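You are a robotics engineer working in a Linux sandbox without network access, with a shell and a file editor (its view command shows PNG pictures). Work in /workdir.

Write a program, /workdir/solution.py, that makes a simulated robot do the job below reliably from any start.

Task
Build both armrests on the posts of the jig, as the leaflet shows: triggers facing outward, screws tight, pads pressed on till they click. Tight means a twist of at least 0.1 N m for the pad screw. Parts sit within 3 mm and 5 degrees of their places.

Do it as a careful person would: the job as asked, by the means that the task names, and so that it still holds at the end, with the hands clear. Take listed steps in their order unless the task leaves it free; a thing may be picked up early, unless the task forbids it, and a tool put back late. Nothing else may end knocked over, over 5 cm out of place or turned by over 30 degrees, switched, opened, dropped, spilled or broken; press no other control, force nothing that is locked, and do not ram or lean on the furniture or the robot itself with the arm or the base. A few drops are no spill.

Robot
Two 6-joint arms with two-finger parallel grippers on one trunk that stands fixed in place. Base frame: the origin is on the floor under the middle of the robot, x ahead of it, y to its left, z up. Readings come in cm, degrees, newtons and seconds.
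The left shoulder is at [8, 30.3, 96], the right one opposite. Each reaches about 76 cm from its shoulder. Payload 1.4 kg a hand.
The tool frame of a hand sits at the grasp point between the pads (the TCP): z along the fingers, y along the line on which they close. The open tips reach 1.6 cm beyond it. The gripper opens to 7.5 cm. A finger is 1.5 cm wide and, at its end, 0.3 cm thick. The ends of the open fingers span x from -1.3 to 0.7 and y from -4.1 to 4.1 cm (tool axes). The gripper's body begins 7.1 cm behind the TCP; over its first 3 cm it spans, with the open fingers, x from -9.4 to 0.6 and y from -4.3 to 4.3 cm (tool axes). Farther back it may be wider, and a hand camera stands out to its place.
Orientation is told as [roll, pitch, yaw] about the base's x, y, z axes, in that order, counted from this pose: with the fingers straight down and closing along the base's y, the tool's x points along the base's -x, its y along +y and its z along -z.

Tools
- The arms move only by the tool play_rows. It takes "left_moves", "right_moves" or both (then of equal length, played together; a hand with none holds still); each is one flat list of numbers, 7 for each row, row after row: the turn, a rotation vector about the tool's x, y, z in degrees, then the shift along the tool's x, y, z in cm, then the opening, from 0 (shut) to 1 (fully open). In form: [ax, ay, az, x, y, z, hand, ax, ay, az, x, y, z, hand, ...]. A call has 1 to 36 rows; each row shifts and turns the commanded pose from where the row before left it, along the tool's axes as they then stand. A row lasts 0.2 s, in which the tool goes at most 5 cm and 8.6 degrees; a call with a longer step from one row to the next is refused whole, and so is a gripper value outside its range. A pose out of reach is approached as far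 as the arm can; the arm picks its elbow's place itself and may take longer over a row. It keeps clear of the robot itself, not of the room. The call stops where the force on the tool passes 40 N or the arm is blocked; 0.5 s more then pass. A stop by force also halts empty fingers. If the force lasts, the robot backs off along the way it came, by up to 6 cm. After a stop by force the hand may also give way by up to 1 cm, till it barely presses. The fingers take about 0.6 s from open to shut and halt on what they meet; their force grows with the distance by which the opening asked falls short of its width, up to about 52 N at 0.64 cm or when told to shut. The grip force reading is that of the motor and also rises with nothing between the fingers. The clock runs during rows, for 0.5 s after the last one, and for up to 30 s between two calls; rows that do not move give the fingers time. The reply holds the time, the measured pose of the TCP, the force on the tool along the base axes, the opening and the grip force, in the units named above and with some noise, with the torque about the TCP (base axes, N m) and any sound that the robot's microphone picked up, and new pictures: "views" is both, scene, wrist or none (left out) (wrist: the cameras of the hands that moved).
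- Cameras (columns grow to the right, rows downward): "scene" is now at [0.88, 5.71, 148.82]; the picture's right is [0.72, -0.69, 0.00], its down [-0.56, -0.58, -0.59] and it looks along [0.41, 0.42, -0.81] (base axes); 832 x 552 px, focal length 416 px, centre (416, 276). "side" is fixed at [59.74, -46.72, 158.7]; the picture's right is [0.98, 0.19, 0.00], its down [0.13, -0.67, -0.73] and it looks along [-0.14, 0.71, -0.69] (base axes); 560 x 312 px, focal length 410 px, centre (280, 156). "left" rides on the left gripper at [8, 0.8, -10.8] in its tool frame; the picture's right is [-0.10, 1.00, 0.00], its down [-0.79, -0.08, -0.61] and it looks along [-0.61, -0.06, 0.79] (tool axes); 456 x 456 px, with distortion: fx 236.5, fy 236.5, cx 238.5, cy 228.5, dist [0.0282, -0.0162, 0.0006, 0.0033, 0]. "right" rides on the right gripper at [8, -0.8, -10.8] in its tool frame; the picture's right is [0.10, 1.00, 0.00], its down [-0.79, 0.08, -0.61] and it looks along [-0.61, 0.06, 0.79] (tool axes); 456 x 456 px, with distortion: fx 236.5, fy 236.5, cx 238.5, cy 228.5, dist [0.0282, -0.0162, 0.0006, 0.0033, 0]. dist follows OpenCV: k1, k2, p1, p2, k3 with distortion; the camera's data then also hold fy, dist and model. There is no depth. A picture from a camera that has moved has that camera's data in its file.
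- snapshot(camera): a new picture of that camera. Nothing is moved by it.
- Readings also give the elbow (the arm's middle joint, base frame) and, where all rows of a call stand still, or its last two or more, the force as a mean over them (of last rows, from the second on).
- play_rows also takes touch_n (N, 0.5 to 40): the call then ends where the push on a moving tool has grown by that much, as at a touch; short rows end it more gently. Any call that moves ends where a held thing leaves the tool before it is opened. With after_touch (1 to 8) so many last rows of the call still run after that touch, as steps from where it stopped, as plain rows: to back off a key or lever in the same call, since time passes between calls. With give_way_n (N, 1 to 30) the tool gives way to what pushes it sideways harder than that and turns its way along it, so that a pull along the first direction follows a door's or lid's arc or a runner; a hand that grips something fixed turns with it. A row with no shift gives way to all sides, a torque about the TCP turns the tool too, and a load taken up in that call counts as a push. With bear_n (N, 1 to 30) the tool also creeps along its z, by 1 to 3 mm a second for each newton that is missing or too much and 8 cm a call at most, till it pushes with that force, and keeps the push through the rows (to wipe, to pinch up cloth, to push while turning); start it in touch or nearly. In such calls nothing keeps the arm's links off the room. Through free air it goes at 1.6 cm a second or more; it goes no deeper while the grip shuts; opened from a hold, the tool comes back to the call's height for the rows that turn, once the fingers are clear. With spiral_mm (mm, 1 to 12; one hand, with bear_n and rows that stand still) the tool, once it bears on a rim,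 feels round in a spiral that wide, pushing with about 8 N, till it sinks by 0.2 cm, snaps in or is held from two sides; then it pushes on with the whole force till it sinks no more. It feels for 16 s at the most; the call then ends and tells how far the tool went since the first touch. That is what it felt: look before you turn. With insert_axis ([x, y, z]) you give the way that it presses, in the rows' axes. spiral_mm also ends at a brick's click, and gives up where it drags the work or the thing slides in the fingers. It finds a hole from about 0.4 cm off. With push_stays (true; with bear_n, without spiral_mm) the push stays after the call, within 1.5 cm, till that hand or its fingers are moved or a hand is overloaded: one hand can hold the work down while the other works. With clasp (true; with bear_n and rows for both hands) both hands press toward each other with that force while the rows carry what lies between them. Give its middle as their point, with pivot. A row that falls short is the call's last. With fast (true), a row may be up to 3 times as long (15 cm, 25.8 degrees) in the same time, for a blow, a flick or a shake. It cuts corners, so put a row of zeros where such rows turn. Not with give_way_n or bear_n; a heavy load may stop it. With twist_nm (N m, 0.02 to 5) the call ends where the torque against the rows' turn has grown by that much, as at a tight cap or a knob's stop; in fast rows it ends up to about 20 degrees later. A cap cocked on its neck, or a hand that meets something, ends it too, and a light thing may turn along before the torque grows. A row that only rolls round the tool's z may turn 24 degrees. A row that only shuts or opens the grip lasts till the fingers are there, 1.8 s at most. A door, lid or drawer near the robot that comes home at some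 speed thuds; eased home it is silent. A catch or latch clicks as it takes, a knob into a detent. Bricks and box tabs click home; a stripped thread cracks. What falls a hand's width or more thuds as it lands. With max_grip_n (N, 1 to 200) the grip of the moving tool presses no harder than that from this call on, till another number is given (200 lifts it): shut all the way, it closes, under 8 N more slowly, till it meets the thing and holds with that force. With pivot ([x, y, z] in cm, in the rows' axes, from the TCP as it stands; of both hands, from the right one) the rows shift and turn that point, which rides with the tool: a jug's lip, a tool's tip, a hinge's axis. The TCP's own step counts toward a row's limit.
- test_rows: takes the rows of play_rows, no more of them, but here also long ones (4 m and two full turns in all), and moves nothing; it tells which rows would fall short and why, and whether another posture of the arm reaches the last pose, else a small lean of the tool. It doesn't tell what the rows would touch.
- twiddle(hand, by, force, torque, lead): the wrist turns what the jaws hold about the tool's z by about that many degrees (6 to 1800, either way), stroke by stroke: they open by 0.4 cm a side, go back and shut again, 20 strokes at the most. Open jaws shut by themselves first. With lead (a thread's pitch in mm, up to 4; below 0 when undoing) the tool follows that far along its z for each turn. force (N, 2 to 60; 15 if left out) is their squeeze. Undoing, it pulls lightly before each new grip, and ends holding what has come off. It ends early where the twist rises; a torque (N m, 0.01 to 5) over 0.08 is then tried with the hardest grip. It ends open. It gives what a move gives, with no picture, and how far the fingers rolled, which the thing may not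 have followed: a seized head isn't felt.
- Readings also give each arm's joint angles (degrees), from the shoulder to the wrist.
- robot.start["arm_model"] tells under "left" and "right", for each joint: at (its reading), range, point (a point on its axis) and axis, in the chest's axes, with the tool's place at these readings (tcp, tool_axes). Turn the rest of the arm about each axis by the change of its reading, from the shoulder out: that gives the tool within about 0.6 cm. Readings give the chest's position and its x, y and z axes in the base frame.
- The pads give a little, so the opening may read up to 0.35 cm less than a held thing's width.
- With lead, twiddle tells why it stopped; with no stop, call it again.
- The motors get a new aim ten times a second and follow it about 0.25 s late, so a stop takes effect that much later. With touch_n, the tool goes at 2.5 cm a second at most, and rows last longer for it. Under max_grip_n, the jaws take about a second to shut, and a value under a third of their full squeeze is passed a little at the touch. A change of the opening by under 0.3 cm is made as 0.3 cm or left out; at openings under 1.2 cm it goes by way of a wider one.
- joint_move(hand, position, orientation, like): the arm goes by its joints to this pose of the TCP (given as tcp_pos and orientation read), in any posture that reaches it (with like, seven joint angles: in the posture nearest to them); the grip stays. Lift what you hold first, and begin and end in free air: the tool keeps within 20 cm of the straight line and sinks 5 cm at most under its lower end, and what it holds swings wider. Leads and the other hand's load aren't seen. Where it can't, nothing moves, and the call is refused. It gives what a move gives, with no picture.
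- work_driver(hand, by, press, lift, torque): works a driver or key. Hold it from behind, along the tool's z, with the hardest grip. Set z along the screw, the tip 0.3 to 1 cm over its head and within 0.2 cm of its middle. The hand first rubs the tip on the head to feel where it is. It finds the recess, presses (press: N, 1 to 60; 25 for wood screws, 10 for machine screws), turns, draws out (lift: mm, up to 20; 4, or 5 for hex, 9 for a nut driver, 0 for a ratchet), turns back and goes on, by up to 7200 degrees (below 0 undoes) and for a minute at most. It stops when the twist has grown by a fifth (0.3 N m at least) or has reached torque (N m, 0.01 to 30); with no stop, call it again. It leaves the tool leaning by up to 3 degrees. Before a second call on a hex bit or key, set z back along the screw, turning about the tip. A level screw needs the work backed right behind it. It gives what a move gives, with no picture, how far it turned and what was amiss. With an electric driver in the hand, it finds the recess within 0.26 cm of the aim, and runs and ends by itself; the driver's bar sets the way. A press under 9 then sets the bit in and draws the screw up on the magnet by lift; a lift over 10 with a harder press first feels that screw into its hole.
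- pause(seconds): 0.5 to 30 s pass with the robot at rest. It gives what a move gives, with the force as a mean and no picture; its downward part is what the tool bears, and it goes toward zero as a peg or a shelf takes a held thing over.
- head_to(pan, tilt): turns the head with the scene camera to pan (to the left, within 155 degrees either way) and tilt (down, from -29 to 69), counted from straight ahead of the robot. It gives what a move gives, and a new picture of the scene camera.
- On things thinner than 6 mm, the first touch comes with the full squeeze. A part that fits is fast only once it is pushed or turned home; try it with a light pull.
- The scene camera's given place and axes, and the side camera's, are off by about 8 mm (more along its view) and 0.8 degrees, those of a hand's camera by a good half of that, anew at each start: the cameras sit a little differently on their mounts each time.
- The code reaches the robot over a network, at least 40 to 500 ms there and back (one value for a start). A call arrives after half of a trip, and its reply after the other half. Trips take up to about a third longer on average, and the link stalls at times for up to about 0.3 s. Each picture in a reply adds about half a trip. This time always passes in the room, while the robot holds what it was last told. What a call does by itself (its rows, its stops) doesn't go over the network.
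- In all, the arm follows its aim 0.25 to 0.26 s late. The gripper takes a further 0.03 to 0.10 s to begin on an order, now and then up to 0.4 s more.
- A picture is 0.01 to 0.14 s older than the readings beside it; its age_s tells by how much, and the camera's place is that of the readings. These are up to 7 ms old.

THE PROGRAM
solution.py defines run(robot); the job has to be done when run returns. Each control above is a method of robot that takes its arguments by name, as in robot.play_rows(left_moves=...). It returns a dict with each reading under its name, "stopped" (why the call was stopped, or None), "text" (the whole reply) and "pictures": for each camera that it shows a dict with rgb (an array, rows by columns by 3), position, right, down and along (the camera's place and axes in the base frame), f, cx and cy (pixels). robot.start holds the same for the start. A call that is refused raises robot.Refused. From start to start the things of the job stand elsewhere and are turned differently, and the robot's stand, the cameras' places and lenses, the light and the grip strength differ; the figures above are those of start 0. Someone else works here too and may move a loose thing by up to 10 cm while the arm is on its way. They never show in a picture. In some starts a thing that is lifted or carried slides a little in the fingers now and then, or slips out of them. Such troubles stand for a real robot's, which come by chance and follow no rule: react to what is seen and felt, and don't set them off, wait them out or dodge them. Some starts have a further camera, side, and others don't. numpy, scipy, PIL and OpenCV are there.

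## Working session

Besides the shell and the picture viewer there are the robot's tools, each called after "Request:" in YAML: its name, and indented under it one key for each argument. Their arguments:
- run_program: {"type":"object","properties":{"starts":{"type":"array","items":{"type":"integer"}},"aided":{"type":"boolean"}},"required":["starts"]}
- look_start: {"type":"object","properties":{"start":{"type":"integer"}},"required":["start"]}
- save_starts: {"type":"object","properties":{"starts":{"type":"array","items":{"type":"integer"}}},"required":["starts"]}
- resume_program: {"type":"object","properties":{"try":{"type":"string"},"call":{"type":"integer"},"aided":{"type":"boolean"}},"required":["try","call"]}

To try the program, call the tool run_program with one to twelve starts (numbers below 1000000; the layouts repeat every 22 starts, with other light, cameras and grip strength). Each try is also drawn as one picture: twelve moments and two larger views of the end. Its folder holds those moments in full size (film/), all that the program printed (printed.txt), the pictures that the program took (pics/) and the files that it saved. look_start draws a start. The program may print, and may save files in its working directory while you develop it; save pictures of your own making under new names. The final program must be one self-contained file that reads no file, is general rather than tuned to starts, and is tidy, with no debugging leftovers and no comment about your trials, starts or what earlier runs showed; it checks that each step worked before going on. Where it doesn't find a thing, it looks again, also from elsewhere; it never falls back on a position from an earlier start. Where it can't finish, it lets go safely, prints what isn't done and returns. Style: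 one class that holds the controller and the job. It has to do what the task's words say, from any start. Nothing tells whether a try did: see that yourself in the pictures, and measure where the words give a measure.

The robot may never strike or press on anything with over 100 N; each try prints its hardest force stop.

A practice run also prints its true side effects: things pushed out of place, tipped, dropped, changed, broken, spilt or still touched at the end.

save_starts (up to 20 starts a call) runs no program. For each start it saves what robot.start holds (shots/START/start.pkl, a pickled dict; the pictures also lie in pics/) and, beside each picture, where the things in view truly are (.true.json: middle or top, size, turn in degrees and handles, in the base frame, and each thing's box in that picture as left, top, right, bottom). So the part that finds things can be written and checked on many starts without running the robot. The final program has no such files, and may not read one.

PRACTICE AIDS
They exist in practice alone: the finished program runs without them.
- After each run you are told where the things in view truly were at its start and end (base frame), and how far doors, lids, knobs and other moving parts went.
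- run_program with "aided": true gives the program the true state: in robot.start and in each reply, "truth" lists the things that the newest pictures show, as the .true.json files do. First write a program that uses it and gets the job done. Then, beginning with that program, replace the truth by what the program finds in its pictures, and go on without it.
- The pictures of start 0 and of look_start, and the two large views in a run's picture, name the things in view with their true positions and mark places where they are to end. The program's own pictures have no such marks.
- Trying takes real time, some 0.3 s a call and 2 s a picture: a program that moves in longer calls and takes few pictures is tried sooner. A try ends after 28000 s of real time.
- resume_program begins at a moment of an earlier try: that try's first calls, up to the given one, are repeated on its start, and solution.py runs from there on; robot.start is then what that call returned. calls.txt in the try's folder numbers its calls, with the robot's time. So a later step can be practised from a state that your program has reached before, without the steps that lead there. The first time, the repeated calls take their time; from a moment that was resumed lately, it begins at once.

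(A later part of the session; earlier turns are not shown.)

```bash
cd /workdir && cat src/b3_vision.py; cat t_rel.py; cat sm.py
```

```text
# ---------------------------------------------------------------- fitting models to pictures

def body(kind, pose, parent=None, sigma=None):
    """Something with a pose, given in its parent's frame; sigma says how far a fit may shift and turn it."""
    return Record(kind=kind, pose=pose, usual=pose, parent=parent, sigma=sigma, step=np.zeros(6), loose=False, sure=False, tries=0)


def world(item):
    pose = item.pose @ from_step(item.step) if item.step.any() else item.pose
    return pose if item.parent is None else world(item.parent) @ pose


def lineage(item):
    return [] if item is None else [item] + lineage(item.parent)


def finger_bodies(hand, opening):
    return [body(kind, np.diag([1, side, 1, 1]) @ shift(y=opening / 2), hand) for kind in ('finger', 'finger base') for side in (1, -1)]


def picture_pose(picture):
    u, _, vt = np.linalg.svd(np.array([picture['right'], picture['down'], picture['along']], float).T)
    pose = shift(*picture['position'])
    pose[:3, :3] = u @ vt
    return pose


def against_mat(rgb):
    """Logarithms of red by green, blue by green and green, counted from the colour of the mat."""
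    red, green, blue = np.moveaxis(np.log(rgb + 8), 2, 0)
    colour = np.dstack([red - green, blue - green, green])
    some = colour[::4, ::4].reshape(-1, 3)
    some = some[(abs(some - [-0.15, -0.15, 5]) < [0.27, 0.22, 0.9]).all(1)]
    if len(some) < 50:
        return colour - np.float32([-0.17, -0.15, 5])
    some = some[some[:, 0] < np.percentile(some[:, 0], 4) + 0.11]
    return colour - np.median(some[abs(some[:, 0] - np.percentile(some[:, 0], 35)) < 0.03], axis=0)


def make_view(picture, camera, robot_parts):
    rgb = cv2.GaussianBlur(picture['rgb'].astype(np.float32), (0, 0), 0.6)
    grey = rgb.mean(2, keepdims=True)
    tint = (rgb[..., 0] - rgb[..., 1]) / (rgb[..., 0] + rgb[..., 1] + 25)
    return Record(rgb=rgb, image=2.5 * (rgb - grey) + 0.58 * grey, tint=tint, colour=against_mat(rgb),
                  camera=camera, robot_parts=robot_parts,
                  focal=np.array([picture['f'], picture.get('fy', picture['f'])]),
                  centre=np.array([picture['cx'], picture['cy']]), dist=np.array(picture.get('dist', np.zeros(5))))


def distort(view, xy):
    k, x, y = view.dist, xy[..., 0], xy[..., 1]
    r = np.minimum(x * x + y * y, 2.5)
    gain = 1 + r * (k[0] + r * (k[1] + r * k[4]))
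    return np.stack([x * gain + 2 * k[2] * x * y + k[3] * (r + 2 * x * x), y * gain + k[2] * (r + 2 * y * y) + 2 * k[3] * x * y], -1)


def pixels(view, points):
    """Pixels of points that are given in the camera's frame."""
    return distort(view, points[..., :2] / np.maximum(points[..., 2:], 1e-3)) * view.focal + view.centre


def project(view, points):
    return pixels(view, apply(inv(world(view.camera)), points))


def on_plane(view, uv, height):
    """Where the rays through pixels meet a level plane."""
    xy = seen = (np.asarray(uv, float) - view.centre) / view.focal
    for _ in range(4):
        xy = xy + seen - distort(view, xy)
    eye = world(view.camera)
    rays = xy @ eye[:3, :2].T + eye[:3, 2]
    return eye[:3, 3] + rays * (height - eye[2, 3]) / np.minimum(rays[..., 2:], -1e-3)


def hidden(points, eye, blockers):
    """Which points a solid piece hides from the eye; blockers are pairs of a body and a margin."""
    blocked = np.zeros(len(points), bool)
    for item, margin in blockers:
        frame = inv(world(item))
        start = apply(frame, points)
        ray = apply(frame, eye) - start
        length = norm(ray)
        ray /= length[:, None]
        for part in MODELS[item.kind]:
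            if part.planes is not None:
                along = np.clip(((part.centre - start) * ray).sum(1), 0, length)
                near = np.nonzero(~blocked & (norm(start + ray * along[:, None] - part.centre) < part.radius + 0.3))[0]
                if len(near):
                    rate = ray[near] @ part.planes[:, :3].T + 1e-9
                    meet = (margin - part.planes[:, 3] - start[near] @ part.planes[:, :3].T) / rate
                    enter = np.where(rate < 0, meet, 0).max(1)
                    leave = np.where(rate > 0, meet, np.inf).min(1)
                    blocked[near] = (leave > np.maximum(enter, 0.1)) & (enter < length[near])
    return blocked


def outline_points(view, item, others):
    """Points along the visible outlines of a body's pieces, with the outward normals in the picture."""
    eye, pose = world(view.camera), world(item)
    local = inv(eye) @ pose
    points, normals, sources, shadows = [np.zeros((0, 3))], [np.zeros((0, 2))], [np.zeros((0, 4))], []
    for index, part in enumerate(MODELS[item.kind]):
        corners = apply(local, part.points)
        if not part.outline or corners[:, 2].min() < 1.5:
            continue
        flat_corners = corners[:, :2] / corners[:, 2:] * view.focal
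        ring = cv2.convexHull(flat_corners.astype(np.float32), returnPoints=False)[:, 0]
        ring = np.r_[ring, ring[0]]
        sides = np.diff(flat_corners[ring], axis=0)
        if part.outline == 'rim':
            shadows.append((index, flat_corners[ring[:-1]], unit(sides)[:, ::-1] * [1, -1]))
        ends = np.r_[0, np.cumsum(norm(sides))]
        if ends[-1] < 12:
            continue
        count = int(np.clip(ends[-1] / 3, 8, 6 * np.sqrt(ends[-1])))
        at = (np.arange(count) + 0.5) * ends[-1] / count
        before, k, after = (np.searchsorted(ends, (at + d) % ends[-1], 'right') - 1 for d in (-1.2, 0, 1.2))
        smooth = (unit(sides[before]) * unit(sides[after])).sum(1) > 0.55
        share = ((at - ends[k]) / (ends[k + 1] - ends[k]))[:, None]
        points.append((part.points[ring[k]] * (1 - share) + part.points[ring[k + 1]] * share)[smooth])
        normals.append((unit(sides[k])[:, ::-1] * [1, -1])[smooth])
        sources.append(np.c_[np.full(count, index), ring[k], ring[k + 1], share][smooth])
    points, normals, sources = map(np.vstack, (points, normals, sources))
    seen = apply(local, points)
    uv = pixels(view, seen)
    keep = (uv > 2).all(1) & (uv < np.array(view.rgb.shape[1::-1]) - 3).all(1)
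    outside = seen[:, :2] / seen[:, 2:] * view.focal + normals
    for _, corners, outward in shadows:
        keep &= ~np.isin(sources[:, 0], [index for index, *_ in shadows]) | (((outside[:, None] - corners) * outward).sum(2).max(1) > 0)
    blockers = [(other, -0.04) for other in others] + [(part, -0.04 if part is item else 0.1) for part in view.robot_parts]
    keep[keep] = ~hidden(apply(pose, points[keep]), eye[:3, 3], blockers)
    return points[keep], normals[keep], uv[keep], sources[keep]


def edge_profiles(image, uv, normals, reach):
    """Edge strength along each normal, in steps of half a pixel from -reach to reach."""
    offsets = np.arange(-2 * reach - 1, 2 * reach + 2) / 2
    lines = uv[:, None] + normals[:, None] * offsets[:, None]
    across = normals[:, None, ::-1] * [1, -1]
    colours = sum(cv2.remap(image, (lines + side * across).astype(np.float32), None, cv2.INTER_LINEAR,
                            borderMode=cv2.BORDER_REPLICATE) for side in (-0.8, 0, 0.8)) / 3
    change = colours[:, 2:] - colours[:, :-2]
    return 4 * abs(change) if image.ndim == 2 else norm(change) / (colours.mean((1, 2))[:, None] + 30)


def edge_strength(view, item, uv, normals, reach):
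    """Shiny things go by their tint where they lie on the mat, and elsewhere by their outermost edge."""
    if item.kind not in SHINY:
        return edge_profiles(view.image, uv, normals, reach)
    if world(item)[2, 3] < TABLE + 0.62 and item.loose:
        return edge_profiles(view.tint, uv, normals, reach)
    wide = edge_profiles(view.image, uv, normals, reach + 3)
    peaks = np.where((wide >= np.roll(wide, 1, 1)) & (wide >= np.roll(wide, -1, 1)), wide, 0)
    outer = np.max([np.roll(peaks, -k, 1) for k in range(3, 7)], 0)
    return (wide * np.where(outer > np.maximum(0.05, 0.3 * wide), 0.15, 1))[:, 6:-6]


def find_edges(view, item, uv, normals, reach, slide):
    """Offsets along the normals to the nearest clear edges, and their weights. Slide lets the outline move as a whole first."""
    strength = edge_strength(view, item, uv, normals, reach + slide)
    offsets = np.arange(strength.shape[1]) / 2 - reach - slide
    clear = np.minimum(strength, 0.08 + 0.15 * strength)
    rows, expected = np.arange(len(uv)), np.zeros(len(uv))
    if slide:
        moves = np.array([m for m in itertools.product(np.arange(-slide, slide + 0.5), repeat=2) if np.hypot(*m) <= slide])
        scores = clear[rows, np.rint(2 * (moves @ normals.T + reach + slide)).astype(int)].mean(1)
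        expected = normals @ moves[(scores * (1 - 0.1 * norm(moves) / slide)).argmax()]
    peak = (strength[:, 1:-1] >= strength[:, :-2]) & (strength[:, 1:-1] >= strength[:, 2:])
    distance = (offsets[1:-1] - expected[:, None]) / reach
    score = peak * clear[:, 1:-1] * np.exp(-1.4 * distance ** 2) * (abs(distance) <= 1)
    k = score.argmax(1) + 1
    a, b, c = strength[rows, k - 1], strength[rows, k], strength[rows, k + 1]
    found = offsets[k] + 0.5 * np.clip((a - c) / (2 * (a - 2 * b + c) - 1e-9), -0.5, 0.5)
    return found, np.where(score.max(1) > 0, np.clip((b - 0.02) / 0.08, 0, 1), 0)


def edge_slopes(view, spots, normals):
    """For points on an outline, how many pixels it moves along its normal for each cm that the point moves."""
    eye = world(view.camera)
    seen = apply(inv(eye), spots)
    return np.c_[normals, -(normals * seen[:, :2]).sum(1) / seen[:, 2]] * view.focal[0] / seen[:, 2:] @ eye[:3, :3].T


def information(view, item, others):
    """How well a view tells the shifts and turns of a body, along the body's own axes."""
    points, normals, _, _ = outline_points(view, item, others)
    slopes = edge_slopes(view, apply(world(item), points), normals) @ world(item)[:3, :3]
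    jacobian = np.c_[slopes, np.radians(np.cross(points, slopes))]
    jacobian -= jacobian.sum(0) / (len(points) + 6)
    return jacobian.T @ jacobian / (0.4 + len(points) / 100)


def step_slopes(view, item, points, normals, free):
    """For points on a body's outline, how many pixels it moves along its normal with each step of the free bodies."""
    spots = apply(world(item), points)
    slope, columns = edge_slopes(view, spots, normals), [np.zeros((len(spots), 0))]
    for b in free:
        sign, frame = (b in lineage(item)) - (b in lineage(view.camera)), world(b)
        columns += [sign * slope @ frame[:3, :3], sign * np.radians(np.cross(spots - frame[:3, 3], slope)) @ frame[:3, :3]]
    return np.hstack(columns)


def search(sightings, others, free, spread=2.0, reach=16, count=120):
    """Let the outlines snap to edges from many first guesses at the free bodies' steps, and keep the best outcome."""
    sigma, slopes, profiles, shares = np.concatenate([b.sigma for b in free]), [], [], []
    for view, item in sightings:
        points, normals, uv, _ = outline_points(view, item, others)
        if len(uv):
            slopes.append(step_slopes(view, item, points, normals, free) * sigma)
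            profiles.append(edge_strength(view, item, uv, normals, reach))
            shares.append(np.full(len(uv), 1 / np.sqrt(1 + len(uv) / 50)))
    if not slopes:
        return
    slopes, strength, shares = np.vstack(slopes), np.vstack(profiles), np.concatenate(shares)
    peaks = (strength >= np.roll(strength, 1, 1)) * (strength >= np.roll(strength, -1, 1)) * np.clip((strength - 0.02) / 0.08, 0, 0.85 + strength)
    offsets, rows = np.arange(strength.shape[1]) / 2 - reach, np.arange(len(slopes))
    steps = np.random.default_rng(0).normal(size=(count, len(sigma))) * np.linspace(0, 1.5 * spread, count)[:, None]
    for width in (5, 4, 3, 2, 2, 1.5, 1.5):
        lures = peaks[:, None] * np.float32(np.exp(-1.4 * ((offsets - offsets[:, None]) / width) ** 2))
        at = np.rint(2 * (steps @ slopes.T + reach)).astype(int).clip(0, len(offsets) - 1)
        found, weights = offsets[lures.argmax(2)[rows, at]], lures.max(2)[rows, at] * shares
        scores = weights.sum(1) - 5 * np.log(1 + (steps ** 2).sum(1) / 5)
        weighted = slopes.T * weights[:, None]
        steps = np.linalg.solve(weighted @ slopes + np.eye(len(sigma)) / spread, weighted @ found[..., None])[..., 0]
    for b, step in zip(free, (steps[scores.argmax()] * sigma).reshape(-1, 6)):
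        b.step = b.step + step


def fit(sightings, others, reaches=(4, 3, 2, 2), slide=0):
    """Move the free bodies till the outlines of each (view, body) pair lie on edges. Leaves each one's covariance.

    Returns for each pair how many outline points are in view and the share of them that lies on an edge."""
    free = []
    for view, item in sightings:
        free += [b for b in lineage(view.camera) + lineage(item) if b.sigma is not None and b not in free]
    prior = np.concatenate([np.broadcast_to(b.sigma, 6) for b in free] + [np.zeros(0)]) ** -2.0
    for stage, reach in enumerate(reaches):
        measured = []
        for view, item in sightings:
            points, normals, uv, _ = outline_points(view, item, others)
            found, weights = find_edges(view, item, uv, normals, reach, slide * (stage == 0)) if len(uv) else (np.zeros(0),) * 2
            measured.append((points, normals, (uv * normals).sum(1) + found, weights))
        for repeat in range(3):
            normal_matrix = np.diag(prior)
            pull = prior * np.concatenate([b.step for b in free] + [np.zeros(0)])
            results = []
            for (view, item), (points, normals, targets, weights) in zip(sightings, measured):
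                miss = (project(view, apply(world(item), points)) * normals).sum(1) - targets
                jacobian = step_slopes(view, item, points, normals, free)
                scale = 0.25 * reach + (slide if stage == repeat == 0 else 0)
                w = weights / (1 + (miss / scale) ** 2) / 0.6 ** 2
                # Blur and glare widen or narrow a whole outline a little; that says nothing of its distance.
                swell = w @ jacobian / (w.sum() + 0.25 ** -2)
                normal_matrix += jacobian.T @ (jacobian * w[:, None]) - np.outer(w @ jacobian, swell)
                pull += jacobian.T @ (w * miss) - swell * (w @ miss)
                results.append((len(miss), ((abs(miss) < 1) * (weights > 0.15)).sum() / max(len(miss), 1)))
            covariance = np.linalg.inv(normal_matrix)
            for k, (b, change) in enumerate(zip(free, (covariance @ pull).reshape(-1, 6))):
                b.step = b.step - change
                b.covariance = covariance[6 * k:6 * k + 6, 6 * k:6 * k + 6]
    return np.array(results)


def overall(results):
    """Of the outline points of several sightings together, the share that lies on edges."""
    return results[:, 0] @ results[:, 1] / max(results[:, 0].sum(), 1)


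def accept(item):
    """Take a fitted step over into a body's pose."""
    item.pose, item.step = item.pose @ from_step(item.step), np.zeros(6)

from light import *
rows=[]
for r in runs('068','069','070'):
    L=light(r);N=notes(r)
    for j,(n,l) in enumerate(N):
        if l.startswith('down') and n+1<len(L):
            h=[h for h in SIDES if L[n][3][h]['held']=='screw']
            if not h: continue
            h=h[0];T=[forward(Record(side=SIDES[h],base=L[i][3][h]['base']),L[i][3][h]['q']) for i in (n,n+1)]
            d=apply(T[1],FINGERTIPS)-apply(T[0],FINGERTIPS);s=L[n][3][h]
            low=apply(T[0],FINGER[:,:3])[:,2].min()-85.9-.2
            prev=[x[1].split()[0] for x in N[max(j-3,0):j]]
            rows.append((norm(d),r,n,h[0],fmt(d),'low %.2f tilt %.0f'%(low,np.degrees(np.arccos(-T[0][2,2]))),l[5:],'rub' if 'rubbed' in prev else '','lead',fmt(s['aim']-s['read']),'dq',fmt(L[n+1][3][h]['read']-s['read']),'THUD'*('heard' in L[n+1][2]['text']+L[n+2][2]['text'])))
rows.sort(key=first,reverse=True)
for x in rows[:14]: print(*x[1:])
print(len(rows),np.percentile([x[0] for x in rows],[50,75,90]))
for x in sorted(rows,key=lambda x:float(x[5].split()[1]))[:10]: print(*x[1:8],x[-1])
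import sys,glob,re
# compact summary of runs
for d in sorted(sum((glob.glob('runs/%s'%a) or glob.glob('runs/%s_*'%a) for a in sys.argv[1:]),[]),key=lambda d:(d[:8],int(d.split('start')[-1]))):
    out=[];L=open(d+'/notes.txt').read().split('\n');m0=0;dips=0
    for k,l in enumerate(L):
        w=l.split()
        if len(w)<2 or not w[0].isdigit(): continue
        n=w[0]
        if w[1]=='MOVE':
            m0=int(n);dips=0;arm='L' if ' left ' in l else 'R'
            if ' None ' in l: out.append('%s>%s'%(w[2][:2],'~'*(' True ' in l)))
        elif w[1] in('probed','bit','pad'): dips+=1
        elif w[1]=='INSERTED':
            sh,a,b=[float(x) for x in re.findall(r'-?[\d.]+',l.split(w[2])[1])[:3]]
            odd=sh<(0.5 if w[2]=='screw' else 0.75) or a>dict(screw=.2,pad=.2).get(w[2],.11)
            out.append('%s%s%d/%d%s'%(w[2][:2],arm,dips,int(n)-m0,'(@%s %.2f %.2f %.2f)'%(n,sh,a,b) if odd else ''));dips=0
        elif w[1]=='TIGHT': out.append('T%d'%dips);dips=0
        elif w[1]=='rubbed': out.append('r')
        elif w[1]=='GATHER': out.append('G')
        elif w[1]=='RAKE': out.append('RAKE@'+n)
        elif w[1]=='NARROW': out.append('N@'+n)
        elif w[1]=='tipped': out.append('tip@'+n)
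        elif w[1]=='TROUBLE': out.append('\n   !!%s %s\n  '%(n,' '.join(w[2:])[:90]))
        elif w[1]=='!!' and w[3]!='None' : out.append('stop@%s(%s)'%(n,' '.join(w[3:])[15:70]))
        elif w[1]=='!!' and 'click' not in l: out.append('%s@%s'%(w[-1].strip("']"),n))
        elif w[1]=='CHECKPOINT' and w[2]=='inventory': out.append('inv%s'%n)
        elif w[1]=='FAILED': out.append('\n   FAILED@%s %s'%(n,' / '.join(x.strip() for x in L[k+1:] if x.strip() and not x[0].isdigit() and '^' not in x and '~' not in x)[-260:]))
        elif w[1] in('HALTED','DONE','GAVEUP'): out.append(w[1])
        elif w[1]=='END': out.append('@'+' '.join([n]+w[2:]))
    print(d[5:].replace('_start','_')+':',*out)
```

```bash
cd /workdir && python3 t_rel.py; python3 sm.py 070; grep -n -E "^6(2|3|4|5)[0-9] " runs/070_start72/notes.txt | grep -v settle | cut -c1-200 | head -40
```

```text
070_start72 641 l [0.35 0.15 0.90] low 0.08 tilt 45 [0.07 0.00 0.67] rub lead [0.02 0.16 0.37 1.32 0.00 0.06] dq [-0.19 -0.64 -0.44 0.12 0.44 0.16] THUD
068_start60 571 l [0.23 -0.15 0.29] low 0.07 tilt 41 [-0.02 0.02 0.72]  lead [-0.04 0.20 0.06 0.53 -0.09 -0.04] dq [-0.13 -0.11 -0.30 -0.21 -0.22 0.04] 
068_start56 432 r [-0.16 -0.07 -0.28] low 0.31 tilt 72 [-0.14 0.00 0.79] rub lead [-0.05 0.09 0.26 1.78 0.33 0.03] dq [-0.05 0.02 0.08 0.54 0.12 -0.01] 
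070_start72 550 l [-0.04 0.01 -0.30] low 0.34 tilt 66 [0.14 -0.14 0.91]  lead [-0.06 0.97 0.18 0.59 -0.43 0.04] dq [0.02 0.34 -0.02 -0.00 -0.01 0.01] 
070_start75 543 r [-0.21 -0.06 -0.17] low 0.16 tilt 45 [0.01 -0.02 0.70] rub lead [0.16 0.51 -0.28 1.72 -0.01 0.09] dq [0.04 0.02 -0.00 0.59 -0.01 0.08] 
068_start51 575 l [-0.13 0.10 -0.20] low 0.11 tilt 52 [-0.07 0.03 0.60] rub lead [0.14 0.18 0.16 1.51 0.04 -0.12] dq [0.00 -0.03 0.24 0.15 -0.00 0.00] 
068_start59 760 l [-0.10 0.07 -0.12] low 0.14 tilt 42 [0.05 0.05 0.61] rub lead [-0.08 0.42 0.13 1.55 -0.24 -0.20] dq [-0.03 0.01 0.15 0.12 -0.00 0.00] 
070_start74 580 r [-0.08 -0.04 -0.12] low 0.32 tilt 43 [0.05 -0.02 0.82]  lead [-0.02 0.33 -0.49 0.76 -0.02 -0.15] dq [-0.05 0.06 0.06 0.13 -0.00 -0.02] 
070_start72 683 r [-0.07 -0.06 -0.07] low 0.00 tilt 41 [-0.12 -0.15 0.60] rub lead [0.19 0.14 0.24 0.78 0.32 -0.28] dq [-0.00 0.02 0.02 0.21 0.02 0.00] 
070_start76 644 l [-0.06 0.07 -0.05] low 0.10 tilt 42 [-0.08 -0.01 0.86]  lead [0.09 0.12 0.16 0.56 -0.09 0.07] dq [0.14 0.01 -0.03 0.27 0.10 0.01] 
070_start75 459 l [-0.06 0.03 -0.08] low 0.14 tilt 59 [-0.08 0.13 0.72] rub lead [-0.01 0.33 0.71 1.24 0.20 -0.20] dq [-0.03 0.01 0.01 0.20 -0.02 -0.01] 
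070_start75 593 r [-0.07 -0.04 -0.06] low 0.10 tilt 52 [-0.00 0.01 0.60] rub lead [0.17 -0.06 0.30 1.52 -0.24 -0.07] dq [-0.03 -0.01 -0.03 0.28 0.03 -0.01] 
070_start71 509 l [-0.06 0.05 -0.05] low 0.06 tilt 46 [-0.03 0.05 0.70] rub lead [-0.16 0.05 0.10 1.20 -0.13 -0.02] dq [-0.07 0.00 -0.03 0.26 -0.01 -0.02] 
069_start64 497 r [-0.04 -0.05 -0.06] low 0.15 tilt 43 [-0.00 0.06 0.87]  lead [0.15 -0.01 0.26 0.11 -0.09 -0.07] dq [0.04 0.01 0.09 0.04 0.08 -0.00] 
85 [0.02 0.05 0.11]
070_start72 683 r [-0.07 -0.06 -0.07] low 0.00 tilt 41 [-0.12 -0.15 0.60] rub 
068_start51 775 r [0.01 0.00 0.01] low 0.01 tilt 40 [0.01 -0.02 0.71]  
068_start44 634 l [0.01 0.00 0.00] low 0.01 tilt 43 [0.06 -0.01 0.88]  
068_start58 547 l [0.00 -0.00 0.01] low 0.02 tilt 41 [0.01 0.06 0.68]  
068_start51 703 l [-0.01 0.05 -0.03] low 0.03 tilt 42 [-0.02 -0.15 0.62]  
070_start73 637 r [-0.00 0.05 0.01] low 0.04 tilt 41 [-0.04 -0.07 0.68]  
070_start67 560 r [-0.01 0.04 0.00] low 0.04 tilt 41 [0.01 -0.04 0.76] rub 
070_start76 617 r [0.00 0.00 -0.01] low 0.04 tilt 41 [-0.03 -0.01 0.63]  
070_start67 343 l [0.01 -0.02 -0.03] low 0.05 tilt 42 [0.07 -0.06 0.67]  
068_start44 667 l [-0.00 -0.02 -0.00] low 0.05 tilt 47 [0.04 0.09 0.63]  
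070_65: inv55 G sc>~ G sc> coL1/28 co> 
   !!151 the left hand is held up
   stop@154(7 (left hand): the held thing left the tool; the comman) 
   !!154 the column is not in the fingers
   stop@204(7 (left hand): the arm was blocked (hand on something o) 
   !!204 the left arm was stopped: stopped in row 7 (left hand): the arm was blocked (hand on somet
   
   !!332 no column was found
   
   !!439 no column was found
   
   !!558 no column was found
   
   !!677 no column was found
   
   !!798 no column was found
   
   !!914 no column was found
   GAVEUP @914 t=4839 real=3443 cpu=542
070_67: inv42 coR2/50 co> coR1/28 trR1/30 tr> 
   !!181 the trigger is no longer where it was
   trL1/21 spR1/23 spR1/25 plL1/30 plR1/33 scL1/20 sc> sc> N@363 sc>~ scL1/43 scR1/47 sc> r scR1/49(@564 0.81 0.26 0.69) stop@599(1 (right hand): the arm was blocked; the commanded pose) T1 T1 T1 T1 paL1/28(@758 0.92 0.29 0.17) snap@767 paR1/28(@799 0.94 0.30 0.15) snap@814 DONE @817 t=2351 real=2492 cpu=227
070_68: inv46 G sc>~ coL1/32 coR2/46 trR5/94 
   !!248 the trigger is no longer where it was
   trL1/36 spR1/25 r r spL1/45 plL1/30 plR1/37 scL1/40 sc> sc> scR1/33 scL1/26 scR1/44 T4 T1 T1 T1 paL1/32 snap@923 paR1/30 snap@972 DONE @975 t=2269 real=2438 cpu=234
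070_69: inv37 G tr>~ coL1/29 co> coL1/32 trL2/41 trL2/38 spL1/23 spL1/21 plL1/34 plL1/25 sc> scL1/32 sc>~ scL1/32 scL1/32 r scL1/32 T1 T1 stop@595(2 (left hand): the arm was blocked; the commanded pose ) T1 T1 paL1/27 snap@714 paL1/30(@748 0.90 0.25 0.28) snap@760 DONE @763 t=2138 real=2273 cpu=183
070_70: inv64 G RAKE@65 G RAKE@78 G RAKE@91 G RAKE@105 G RAKE@120 G RAKE@135 G RAKE@146 G sc>~ coL1/33 co>~ 
   !!213 the column is no longer where it was
   co>~ coR1/27 trL2/34 trR4/66 spR1/21 spL1/26 plL1/29(@448 0.83 0.16 -0.06) plR1/26 sc> sc> sc> scL1/35(@565 0.50 0.21 0.59) scL1/36 r scL1/37 scR1/26 stop@747(2 (right hand): the arm was blocked; the commanded pose) T4 T1 T1 T1 paL1/27(@913 0.96 0.24 0.10) snap@922 paR1/26 stop@961(6 (right hand): the arm was blocked (hand on something ) stop@964(6 (right hand): the arm was blocked (hand on something ) stop@967(6 (right hand): the arm was blocked (hand on something ) DONE @971 t=2855 real=3556 cpu=852
070_71: inv35 G sc> co> coR1/29 coR1/34 trL2/32 trR5/53 spL1/26 spR1/24 plL1/25 plR1/24 scR1/42(@385 0.70 0.24 0.68) scL1/26 sc> scL1/41 r scL1/36(@513 0.73 0.23 0.77) T2 T1 T1 T1 paL1/26 snap@729 paR1/26 snap@771 DONE @774 t=2039 real=2168 cpu=198
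070_72: inv47 G sc>~ stop@72(10 (left hand): the held thing left the tool; the comma) 
   !!72 the column is not in the fingers
   co> coL1/26 co> 
   !!123 the column is no longer where it was
   co> 
   !!144 the column is not in the fingers
   co> 
   !!158 the left hand is held up
   co> coR1/29 trL3/47 tr> trR1/26 r spL1/35 spL1/29 plL1/35 plR1/32 sc> r r r scL2/73 r r r scL1/43 r thud@642 scL1/44(@645 0.41 0.16 0.80) scL0/44 r scR1/39 stop@729(2 (right hand): the arm was blocked; the commanded pose) stop@730(2 (right hand): the arm was blocked; the commanded pose) T1 stop@767(2 (right hand): the arm was blocked; the commanded pose) stop@768(2 (right hand): the arm was blocked; the commanded pose) stop@810(1 (right hand): the arm was blocked; the commanded pose) stop@811(2 (right hand): the arm was blocked; the commanded pose) T2 stop@837(2 (right hand): the arm was blocked; the commanded pose) stop@861(2 (right hand): the arm was blocked; the commanded pose) stop@905(2 (right hand): the arm was blocked; the commanded pose) 
   !!912 a screw does not come tight
   stop@972(2 (right hand): the arm was blocked; the commanded pose) stop@1026(1 (right hand): the arm was blocked; the commanded pose) 
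   !!1033 a screw does not come tight
   stop@1099(1 (right hand): the arm was blocked; the commanded pose) stop@1134(1 (right hand): the arm was blocked; the commanded pose) 
   !!1185 a screw does not come tight
   stop@1245(1 (right hand): the arm was blocked; the commanded pose) stop@1320(1 (right hand): the arm was blocked; the commanded pose) 
   !!1343 a screw does not come tight
   stop@1414(2 (right hand): the arm was blocked; the commanded pose) stop@1438(2 (right hand): the arm was blocked; the commanded pose) stop@1525(2 (right hand): the arm was blocked; the commanded pose) 
   !!1532 a screw does not come tight
   HALTED @1532 t=3883 real=4358 cpu=393
070_73: inv59 G sc>~ coR1/35 co> coL1/28 trR1/31 tr> trL2/33 spL1/24 
   !!271 the spring is no longer where it was
   spR1/31 pl> tip@333 plR1/40 plR1/28 scL1/37(@464 0.80 0.27 0.77) scL1/35 sc>~ sc> sc> scR1/38 scR1/36 T1 T1 T1 T1 pa> paR1/26 snap@870 paR1/30 snap@916 DONE @919 t=2676 real=2639 cpu=263
070_74: inv35 coL1/26 
   !!70 the column is no longer where it was
   coL1/35 tr> trR1/30 trL5/93 spL1/52 spR1/40 plL1/37 plR1/32 r scL1/42 scL1/29 r scL1/27(@528 0.76 0.29 0.71) sc> scR1/39 T1 T1 T1 T1 paL1/27 snap@788 paR2/39(@831 0.94 0.31 0.17) snap@843 DONE @846 t=2010 real=2195 cpu=215
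070_75: N@65 inv92 coR1/27 co>~ coL1/26 trR2/41 trL1/25 spR1/21 spL1/24 pl> tip@305 plL1/38(@356 0.77 0.12 0.02) plR1/32 sc> r r r r scL2/56 sc>~ 
   !!473 the screw is not in the fingers
   sc>~ sc>~ r scR1/33 sc> r scR1/34 r scL1/44 stop@682(2 (right hand): the arm was blocked; the commanded pose) T1 T2 T1 T1 paL2/40(@873 0.94 0.27 0.14) stop@880(6 (right hand): the arm was blocked (hand on something ) stop@883(6 (right hand): the arm was blocked (hand on something ) stop@886(6 (right hand): the arm was blocked (hand on something ) stop@889(6 (right hand): the arm was blocked (hand on something ) stop@892(8 (right hand): the arm was blocked (hand on something ) stop@895(9 (right hand): the arm was blocked (hand on something ) paR1/27(@927 0.94 0.30 0.18) snap@937 DONE @940 t=2621 real=2733 cpu=268
070_76: inv41 G sc>~ G sc>~ 
   !!72 a straight move is out of reach
   G sc>~ 
   !!83 a straight move is out of reach
   G sc>~ coR1/30 co>~ 
   !!177 the column is not in the fingers
   co> co> coL1/27 trR1/29 tr> trL1/26 spR1/22 spL1/23 plL3/57 
   !!427 the plate is no longer where it was
   plR1/26 sc> sc> scR1/37 sc> r r scL1/41 scR1/32 scL1/25(@648 0.73 0.25 0.72) stop@685(1 (right hand): the arm was blocked; the commanded pose) T1 T1 stop@749(2 (right hand): the arm was blocked; the commanded pose) T1 T1 paL1/25(@839 0.92 0.26 0.23) snap@849 paR1/26 snap@887 DONE @890 t=2390 real=2450 cpu=269
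070_88: stop@57(10 (left hand): the arm was blocked (hand on something ) GAVEUP @104 t=424 real=543 cpu=131
555:621 measured [21 0.90 4.00 0.50 0.00 0.00 32 0.62] [-0.05 0.00 0.09 -0.66 0.41 0.07] [0.11 -0.14 0.08 0.21 -0.08 0.21] [0.31 0.11 0.18 0.10 -0.01 0.31] [0.84 0.97 0.00 0.79 0.00 0.98 1.00 0.85]
560:627 measured [21 1.00 3.00 0.00 0.00 0.00 33 0.58] [0.02 -0.00 0.07 -0.72 0.45 0.03] [-0.02 0.14 0.09 0.01 0.11 -0.19] [-0.02 -0.02 -0.03 -0.04 -0.09 0.00] [0.82 0.97 0.00 0.82 0.00 0.94 0.94 0.92
561:627 hover [-0.11 0.18 1.82] [-0.21 -0.16 0.60]
566:633 measured [21 0.90 3.00 0.67 0.00 0.00 33 0.58] [0.01 -0.00 0.08 -0.72 -0.27 0.01] [0.01 0.03 0.03 0.05 0.05 0.12] [-0.01 0.01 -0.03 -0.05 -0.04 -0.01] [0.83 0.98 0.00 0.82 0.00 0.90 0.92 0.95]
567:633 hover [0.02 0.11 1.76] [-0.01 -0.59 -0.71]
570:636 measured [21 0.90 4.00 0.50 0.00 0.00 33 0.58] [0.05 -0.01 0.07 -0.22 -0.95 -0.05] [-0.00 0.00 0.00 -0.00 0.03 -0.14] [-0.02 0.01 0.00 0.02 0.02 0.02] [0.83 0.97 0.88 0.85 0.00 0.90 0.89 0.94]
571:636 hover [-0.05 -0.03 1.59] [0.42 -0.68 -0.63]
572:637   probe 0.75 0.49 0 [-0.19 0.05] 1.34
573:638   probe 0.75 0.51 0.20 [-0.53 0.15] 1.34
574:638 probed [-0.00 0.13 1.08] [-0.05 -0.10]
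575:640 measured [17 0.82 1.00 1.00 0.00 0.00 31 0.58] [0.11 -0.00 0.06 -0.33 -0.97 -0.01] [-0.02 -0.04 -0.09 -0.13 -0.09 0.06] [-0.02 -0.01 0.05 0.10 0.01 0.08] [0.82 0.98 0.00 0.84 0.00 0.92 0.85 0.
576:641 rubbed [0.01 0.12 1.14] [0.00 0.00] [0.07 0.00 0.67]
577:641 down [0.07 0.00 0.67]
578:642 !! stopped None ['heard: thud']
579:645 inspected [18 0.39 11 0.45] [-0.07 -0.15 0.12 0.62 -1.86 -0.11]
580:645 INSERTED screw 0.41 [0.16 0.80]
581:645 inspected [16 0.44 11 0.64] [-0.09 -0.08 0.01 1.56 0.41 -0.17]
582:645 INSERTED screw 0.52 [0.17 0.68]
583:645   truth col(55.6 14.0 81.7 y90 t0) tri(55.5 -1.3 85.1 y-91 t0) spr(52.8 -8.1 74.6 y-55 t90) pla(55.6 14.1 86.4 y-90 t0) col(55.6 0.0 81.7 y-90 t0) tri(55.6 15.4 85.1 y90 t0) spr(55.7 14.0 85.8
584:645 CHECKPOINT 0645 t=1931 real=1950
585:648 stock [28 -21] [('scr', 28, -21, 0.56)]
586:648 MOVE screw [28 -21] right 3.12 (-1, -3.6) False [22 59 88 69 86 3.75] [39 44 74 26 114 31]
587:649 pre-grasp [0.78 0.78] [-0.00 -0.02 -0.00] [0.01 0.00 -0.02 0.01 0.01 -0.00]
```

```bash
cd /workdir && cat t_v.py mo.py t_rel2.py; python3 t_q.py 070_72 left 636 644; python3 t_q.py 068_60 left 566 574; ls runs/070_start72 | head -5; ls runs/070_start72/state* | tail -22 | tr '\n' ' '
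```

```text
# t_v.py run call... : tile the pictures of these calls
import sys,pickle,cv2,numpy as np
from vis0 import tile
from devb import readlog
L=readlog(sys.argv[1].replace('_','_start'))
ims=[];lab=[]
for i in map(int,sys.argv[3:]):
    for k,p in L[i][2].get('pictures',{}).items():
        im=(255*(np.array(p['rgb'])[...,::-1]/255.)**.75).astype(np.uint8);ims.append(cv2.resize(im,(int(im.shape[1]*456/im.shape[0]),456))[:,:456] if im.shape[0]!=456 else im);lab.append('%d %s'%(i,k))
tile(ims,int(sys.argv[2]),labels=lab)
import sys,glob,cv2
from vis0 import tile
# mo.py cols size run:call ...
F=[f for a in sys.argv[3:] for f in sorted(glob.glob('runs/%s/o%03d_*.jpg'%(a.split(':')[0].replace('_','_start'),int(a.split(':')[1]))))]
tile([cv2.resize(cv2.imread(f),(int(sys.argv[2]),)*2,interpolation=cv2.INTER_AREA) for f in F],int(sys.argv[1]),labels=[f.split('/')[1][9:]+' '+f.split('/')[-1][1:-4] for f in F])
import shutil;shutil.copy('v/a.png','v/b.png')
from light import *
class R: start={}
import itertools
out=[]
for r in runs('064','068'):
    L=light(r);mv=None
    S=sorted(glob.glob('runs/%s/state_0*.pkl'%r))
    for n,l in notes(r):
        if l.startswith('MOVE'): mv=l;n0=n
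        if l.startswith('down') and ' screw' in mv:
            a='left' if ' left ' in mv else 'right'
            after=[f for f in S if int(f[-8:-4])>n]
            if not after: continue
            st=pickle.load(open(after[0],'rb'))
            arm=st['arms'][a];s=L[n][3][a];arm.base=s['base'];tool=forward(arm,s['q'])
            pl=min((t for t in st['things'] if t.kind=='plate' and not t.loose),key=lambda t:norm(t.pose[:3,3]-tool[:3,3]))
            B=np.reshape(BOXES['plate'],(-1,3,2))[1:]
            fr=[inv(pl.pose@shift(*b.mean(1))) for b in B];hv=[(b[:,1]-b[:,0])/2 for b in B]
            g=[float(box_gap(place_beads(tool,hand_beads(o)),fr,hv)) for o in (0.96,1.46,1.86)]
            dz=L[n+1][2][a+'_tcp_pos'][2]-L[n][2][a+'_tcp_pos'][2]
            loc=inv(pl.pose)@tool
            out.append((g[2],r[-2:],n,np.round(g,2),round(dz,2),'tilt %.0f'%np.degrees(np.arccos(-loc[2,2])),'skew %.0f'%np.degrees(np.arcsin(loc[1,1])),fmt(apply(loc,FINGERTIPS))))
out.sort(key=first)
for o in out[:14]: print(*o[1:])
print(np.percentile([o[0] for o in out],[10,25,50,75]))
636 snap 0 open -1.00 w 0.97 F None tips [58.87  0.37 87.78] z [0.70 -0.12 -0.71] y [0.18 0.98 0.01] x [-0.69 0.14 -0.71] t=0.0  []
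637 play 6 open 0.00 w 0.97 F [-4.7, 2.3, -0.9] tips [58.92  0.35 87.29] z [0.69 -0.12 -0.71] y [0.18 0.98 0.01] x [-0.70 0.13 -0.70] t=1915.0  []
638 play 6 open 0.00 w 0.97 F [1.3, -0.1, 2.2] tips [59.02  0.32 87.27] z [0.70 -0.12 -0.71] y [0.18 0.98 0.01] x [-0.69 0.13 -0.71] t=1917.0  []
639 snap 0 open -1.00 w 0.97 F None tips [59.02  0.32 87.27] z [0.70 -0.12 -0.71] y [0.18 0.98 0.01] x [-0.69 0.13 -0.71] t=0.0  []
640 snap 0 open -1.00 w 0.97 F None tips [59.02  0.32 87.27] z [0.70 -0.12 -0.71] y [0.18 0.98 0.01] x [-0.69 0.13 -0.71] t=0.0  []
641 play 28 open 0.00 w 0.97 F [3.4, -3.4, 0.9] tips [58.86  0.23 86.89] z [0.69 -0.12 -0.71] y [0.18 0.98 0.01] x [-0.70 0.14 -0.70] t=1925.4  []
642 play 3 open 1.47 w 1.44 F [-2.7, 2.0, 2.2] tips [59.21  0.37 87.79] z [0.71 -0.12 -0.70] y [0.17 0.99 0.01] x [-0.69 0.13 -0.71] t=1927.3  ['heard: thud']
643 play 13 open 1.47 w 1.44 F [-4.7, 2.8, -1.6] tips [59.13  0.41 91.25] z [0.70 -0.11 -0.70] y [0.17 0.99 0.01] x [-0.69 0.13 -0.71] t=1930.8  []
566 play 8 open 0.00 w 0.96 F [1.1, -1.0, 0.2] tips [53.18 14.12 87.81] z [0.66 -0.10 -0.75] y [0.16 0.99 0.00] x [-0.74 0.12 -0.66] t=1493.5  []
567 snap 0 open -1.00 w 0.96 F None tips [53.18 14.12 87.81] z [0.66 -0.10 -0.75] y [0.16 0.99 0.00] x [-0.74 0.12 -0.66] t=0.0  []
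568 snap 0 open -1.00 w 0.96 F None tips [53.18 14.12 87.81] z [0.66 -0.10 -0.75] y [0.16 0.99 0.00] x [-0.74 0.12 -0.66] t=0.0  []
569 play 6 open 0.00 w 0.96 F [-0.9, -0.6, 0.5] tips [53.2  14.17 87.35] z [0.65 -0.10 -0.75] y [0.16 0.99 0.01] x [-0.74 0.12 -0.66] t=1497.1  []
570 play 6 open 0.00 w 0.96 F [-1.9, 0.7, -1.4] tips [53.21 14.15 87.34] z [0.65 -0.10 -0.75] y [0.16 0.99 0.01] x [-0.74 0.12 -0.66] t=1498.9  []
571 play 6 open 0.00 w 0.96 F [5.1, -1.6, -0.5] tips [53.27 14.11 86.87] z [0.65 -0.10 -0.75] y [0.16 0.99 0.01] x [-0.74 0.12 -0.66] t=1500.7  []
572 play 3 open 1.86 w 1.86 F [-0.2, 1.1, 1.4] tips [53.5  13.96 87.16] z [0.66 -0.10 -0.75] y [0.16 0.99 0.00] x [-0.74 0.12 -0.66] t=1502.1  []
573 play 13 open 1.86 w 1.86 F [-0.3, -1.0, 0.0] tips [53.52 13.97 91.1 ] z [0.66 -0.10 -0.74] y [0.16 0.99 0.00] x [-0.73 0.12 -0.67] t=1505.3  []
calls.txt
film
film.png
light.pkl
log.pkl
runs/070_start72/state_0296.pkl runs/070_start72/state_0323.pkl runs/070_start72/state_0360.pkl runs/070_start72/state_0391.pkl runs/070_start72/state_0429.pkl runs/070_start72/state_0463.pkl runs/070_start72/state_0479.pkl runs/070_start72/state_0554.pkl runs/070_start72/state_0599.pkl runs/070_start72/state_0645.pkl runs/070_start72/state_0687.pkl runs/070_start72/state_0912.pkl runs/070_start72/state_0940.pkl runs/070_start72/state_1033.pkl runs/070_start72/state_1061.pkl runs/070_start72/state_1185.pkl runs/070_start72/state_1211.pkl runs/070_start72/state_1343.pkl runs/070_start72/state_1382.pkl runs/070_start72/state_1532.pkl runs/070_start72/state_inventory.pkl runs/070_start72/state_setup.pkl 
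```

```bash
cd /workdir && cat src/b2_models.py; sed -n 1,219p src/a_geo.py | grep -n -A14 -E "^FINGER|^def pinch|^def hand_beads|^STIFF" | head -90
```

```text
# ---------------------------------------------------------------- how things look: lists of convex pieces

def prism(x0, x1, y0, y1, z0, z1, corner=0.0, bevel=0.0):
    """Corners of a box with rounded upright edges and rounded rims."""
    arc = np.radians(np.linspace(0, 90, 6 if corner > 0.5 else 4 if corner else 1))
    rims = [(bevel * (1 - np.sin(a)), bevel * (1 - np.cos(a))) for a in np.radians([0, 30, 60, 90] if bevel else [0])]
    return np.array([[(x1 if sx > 0 else x0) - sx * (corner - (corner - inset) * np.cos(a)),
                      (y1 if sy > 0 else y0) - sy * (corner - (corner - inset) * np.sin(a)), z]
                     for rise, inset in rims for z in (z0 + rise, z1 - rise)
                     for sx in (1, -1) for sy in (1, -1) for a in arc])


def disc(x, y, z, radius):
    a = np.linspace(0, 2 * np.pi, 24, endpoint=False)
    return np.c_[x + radius * np.cos(a), y + radius * np.sin(a), np.full(24, z)]


def rod(x, y, z0, z1, radius, top_radius=None):
    return np.vstack([disc(x, y, z0, radius), disc(x, y, z1, top_radius or radius)])


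def piece(*corners, outline=True, solid=True):
    """A convex solid, or a flat mark on one. Solids hide what lies behind them."""
    points = np.vstack(corners)
    solid = solid and np.linalg.svd(points - points.mean(0), compute_uv=False)[2] > 1e-6
    planes = np.unique(ConvexHull(points).equations.round(4), axis=0) if solid else None
    centre = (points.min(0) + points.max(0)) / 2
    return Record(points=points, planes=planes, outline=outline, centre=centre, radius=norm(points - centre).max())


def slab(x0, x1, y0, y1, z0, z1, corner=0.0):
    """A box whose top face shows against its sides."""
    return [piece(prism(x0, x1, y0, y1, z0, z1, corner)), piece(prism(x0, x1, y0, y1, z1, z1, corner))]


def post_pieces(side):
    top = prism(-1.61, 1.61, 6.29, 7.71, 9.5, 9.5) * [1, side, 1]
    holes = [piece(disc(0, z, 7.92 * side, 0.22)[:, [0, 2, 1]]) for z in np.linspace(3.96, 8.38, 5)]
    return [piece(prism(-1.8, 1.8, 6.1, 7.91, 1.96, 9.04) * [1, side, 1], top), piece(top)] + holes


def column_pieces():
    walls = [(-1.89, 1.89, 1.22, 4.79, 6, 8.4), (1.13, 1.89, 0.74, 1.3, 6, 8.4), (-1.89, -1.13, -0.1, 1.3, 6, 8.4), (-1.89, 1.89, -0.1, 1.3, 6, 6.8)]
    return ([piece(prism(-1.5, 1.5, -2.39, 2.39, 0, 6, 0.2)), piece(prism(-1.89, 1.89, -4.79, 4.79, 6, 8.4), solid=False),
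             piece(prism(-1.13, 1.13, -1.22, 1.22, 8.4, 8.4)), piece(disc(0, 3.6, 8.4, 0.31)), piece(disc(0, -3.6, 8.4, 0.31))]
            + [piece(prism(*wall) * [1, side, 1], outline=False) for wall in walls for side in (1, -1)])


def finger_pieces():
    levels = [np.array([[0.61, 0, z], [0.61, thick, z], [back, inner, z], [back, inner + 0.26, z]])
              for z, thick, back, inner in [(1.47, 0.25, -0.43, 0), (1.14, 0.34, -0.8, 0), (-0.06, 0.55, -1.76, 0),
                                            (-1.26, 0.75, -2.87, 0.07), (-2.46, 1.23, -4.16, 0.19)]]
    return [piece(upper, lower, outline='rim') for upper, lower in zip(levels, levels[1:])]


PAD_TOP = prism(-2.77, 2.77, -10.01, 10.01, -1, PAD_HEIGHT, 1.79, 0.84)
SHINY = ('spring', 'screw')
MODELS = {
    'jig': (slab(-6, 6, -12.5, 12.5, 0.1, 1.35) + slab(-4, 4, -1.17, 1.17, 2.2, 2.65) + slab(-14.03, -11.02, -8, 8, 0, 1.55)
            + [piece(prism(-2.15, 2.15, -7.9, 7.9, 1.5, 1.96)), piece(prism(-5.73, -4.46, -2.27, 2.27, 1.5, 1.5))]
            + [piece(disc(x, y, 1.47, 0.39)) for x in (-4.8, 4.8) for y in (-11.32, 11.32)]
            + [piece(disc(x, 0, 2.65, 0.39)) for x in (-3.1, 3.1)]
            + [piece(disc(-12.52, y, 1.55, 0.28)) for y in (-5.4, -1.8, 1.8, 5.4)] + post_pieces(1) + post_pieces(-1)),
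    'column': column_pieces(),
    'trigger': slab(-2.43, -0.28, -1.19, 1.19, 0, 1.45) + [
        piece(prism(-0.28, 0.92, -0.68, 0.68, 0, 1.45)), piece(prism(0.92, 2.43, -1.18, 1.18, 0, 1.45, 0.25, 0.25)),
        piece(disc(-1.35, 0, 1.45, 0.65))],
    'spring': [piece(rod(0, 0, 0, 1.82, 0.59))],
    'plate': [piece(prism(-1.98, 1.98, -7, 7, 0, 0.2)), piece(prism(-1.98, -1.78, -7, 7, 0, 1.08)), piece(prism(1.78, 1.98, -7, 7, 0, 1.08)),
              piece(disc(0, 0, 0.2, 0.72)), piece(disc(0, 3.6, 0.2, 0.41)), piece(disc(0, -3.6, 0.2, 0.41))],
    'screw': [piece(rod(0, 0, 0, 0.32, 0.47), disc(0, 0, 0.44, 0.2), outline='rim'),
              piece(rod(0, 0, -1.25, 0, 0.245), disc(0, 0, -1.4, 0.13), outline='rim')],
    'pad': [piece(PAD_TOP[PAD_TOP[:, 2] > 1], prism(-2.77, 2.77, -10.01, 10.01, 0, 0, 1.79))],
    'driver': [piece(prism(-2.1, 2.1, -2.09, 2.09, 11.4, 22, 0.59, 0.56)), piece(rod(0, 0, 8.77, 9.58, 0.68, 1.45), disc(0, 0, 11.4, 1.45)),
               piece(rod(0, 0, 0.89, 8.8, 0.32), disc(0, 0, 0.04, 0.07)),
               piece(prism(-2.91, -1.2, -0.38, 0.38, 9.99, 10.85)), piece(prism(1.2, 2.08, -0.38, 0.38, 9.99, 10.85))],
    'holder': slab(-3.24, 3.7, -13.71, 5.22, 0, 7.04) + [piece(disc(0, 0, 7.04, 0.37)), piece(rod(0, -8.5, 7.5, 19.6, 1.5), outline=False)],
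    'block': [],
    'finger': finger_pieces(),
    'finger base': [piece(prism(-4.2, 0.7, 0, 1.3, -2.6, -2.6), prism(-7.4, 0.7, 0, 2.3, -4.6, -4.6), outline=False),
                    piece(prism(-9.6, 0.8, 0, 2.5, -6.4, -4.6), outline=False)],
    'palm': [piece(prism(-9.7, 0.9, -4.6, 4.6, -8.8, -5.2), outline=False), piece(rod(-4.4, 0, -20, -8.8, 3.2), outline=False)],
    'camera': [piece(prism(7, 10.4, -2.2, 2.2, -13.7, -10.3), outline=False), piece(prism(-2, 8, -1, 1, -12.7, -11.5), outline=False)],
    'upper arm': [piece(prism(-4.5, 4.5, -5.5, 5.5, -4, 31), outline=False)],
    'forearm': [piece(prism(-10, 0, -5, 5, -3, 8), prism(-9.5, -2.5, -4.5, 4.5, 8, 28), outline=False)],
    'wrist': [piece(prism(-4, 4, -4.5, 4.5, -3, 11), outline=False), piece(prism(-9.7, -4, -3, 3, 4.4, 10.4), outline=False)],
}

87:FINGERS_DOWN = np.diag([-1.0, 1.0, -1.0, 1.0])
88-FULL_OPENING = 7.5
89:STIFFNESS = np.radians([80, 80, 80, 10, 10, 10])
90-SWEEP = np.array([0.8, 0.8, 0.6, 0.3, 0.25, 0.15])
91-PARKED = np.array([-115, 12, 72, 62, 90, 0.0])
92-BACKLASH = np.array([0.14, 0.02, 0, 0, 0.01, 0.05])
93-SHOULDER_SAG = np.array([0, 0, -0.15, 0, -0.55, 0])
94-VIEW_NOISE = [0.06, 0.06, 0.06, 0.14, 0.14, 0.14]
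95-# Place of the jig, then for each arm: joint offsets, shoulder pose, camera mount, backlash of the first joint.
96-CALIBRATION_DOUBT = np.r_[2, 2, 1, np.tile([1.5, 0.5, 0.7, 2.7, 1.7, 2, 0.2, 0.2, 0.3, 0.4, 0.4, 0.05,
97-                                            0.06, 0.04, 0.04, 0.1, 0.18, 0.1, 0.07], 2)]
98-HAND_DOUBT = [0.12, 0.12, 0.12, 0.25, 0.25, 0.25]
99-GRIP_DOUBT = [0.15, 0.06, 0.15, 2.5, 3, 2.5]
100-AXIAL_GRIP_DOUBT = [0.12, 0.06, 0.07, 2, 2.5, 2]
101-SEAT_DOUBT = [0.05, 0.05, 0.05, 0.4, 0.4, 0.4]
102-NUDGES = np.vstack([np.zeros(6), 0.01 * np.eye(6)])
103-FRICTION_PLAY = np.array([0.22, 0.1, 0.28, 0.35, 0.3, 0.3])
--
168:FINGER = finger_beads()
169-GRIPPER = np.vstack([beads([x, -3.4, -7.9], [x, 3.4, -7.9], 4, 1.1) for x in (-0.3, -3, -5.8, -8.6)] + [
170-    beads([-4.4, 0, -11], [-4.4, 0, -17.5], 3, 3.4), beads([-8.4, -1, -10], [-8.4, 1, -10], 2, 1.5),
171-    beads([0, 0, -12.1], [6, 0, -12.1], 4, 1.0), beads([8.7, -0.6, -12], [8.7, 0.6, -12], 2, 1.9)])
172-PALM = GRIPPER + [0, 0, 0, 0.8]
173-ARM = [beads([0, 0, 8], [0, 0, 26.4], 4, 4.8), beads([-5, 0, 4], [-6, 0, 24.5], 5, 4.6),
174-       np.vstack([beads([0, 0, 4], [0, 0, 7.4], 2, 4.5), beads([-4.5, 0, 7.4], [-7.4, 0, 7.4], 2, 4.2), [-3, 0, 3, 4]])]
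175-TRUNK = [shift(4, 0, -60)] * 2, np.array([[20.7, 38, 41], [20.7, 45, 28.5]])
176-
177-
178:def hand_beads(opening):
179-    finger = FINGER + [0, opening / 2, 0, 0]
180-    return np.vstack([finger, finger * [1, -1, 1, 1], PALM])
181-
182-
183-def bulk(opening=FULL_OPENING):
184-    """Spheres on the gripper's body, and the corners of its fingers."""
185-    corners = ((0.7, opening / 2 + 0.35, 1.6), (0.7, opening / 2 + 2.25, -5.1), (-9.4, opening / 2 + 2.25, -5.1))
186-    return np.vstack([GRIPPER] + [beads([x, -y, z], [x, y, z], 2, 0) for x, y, z in corners])
187-
188-
189-def place_beads(pose, spheres):
190-    centres = apply(pose, spheres[:, :3])
191-    return np.concatenate([centres, np.broadcast_to(spheres[:, 3:], centres.shape[:-1] + (1,))], -1)
192-
--
213:def pinch(x, y, low, heading, tilt):
214-    """A tool pose with a level closing line, the fingertips over (x, y) and their lowest corner at low."""
215-    pose = rot(Z, heading) @ rot(Y, -tilt) @ FINGERS_DOWN
216-    middle = apply(pose, [0.1, 0, 1.1])
217-    lowest = apply(pose, [[0.65, 0, 1.55], [-0.45, 0, 1.55]])[:, 2].min()
218-    return shift(x - middle[0], y - middle[1], low - lowest) @ pose
219-
```

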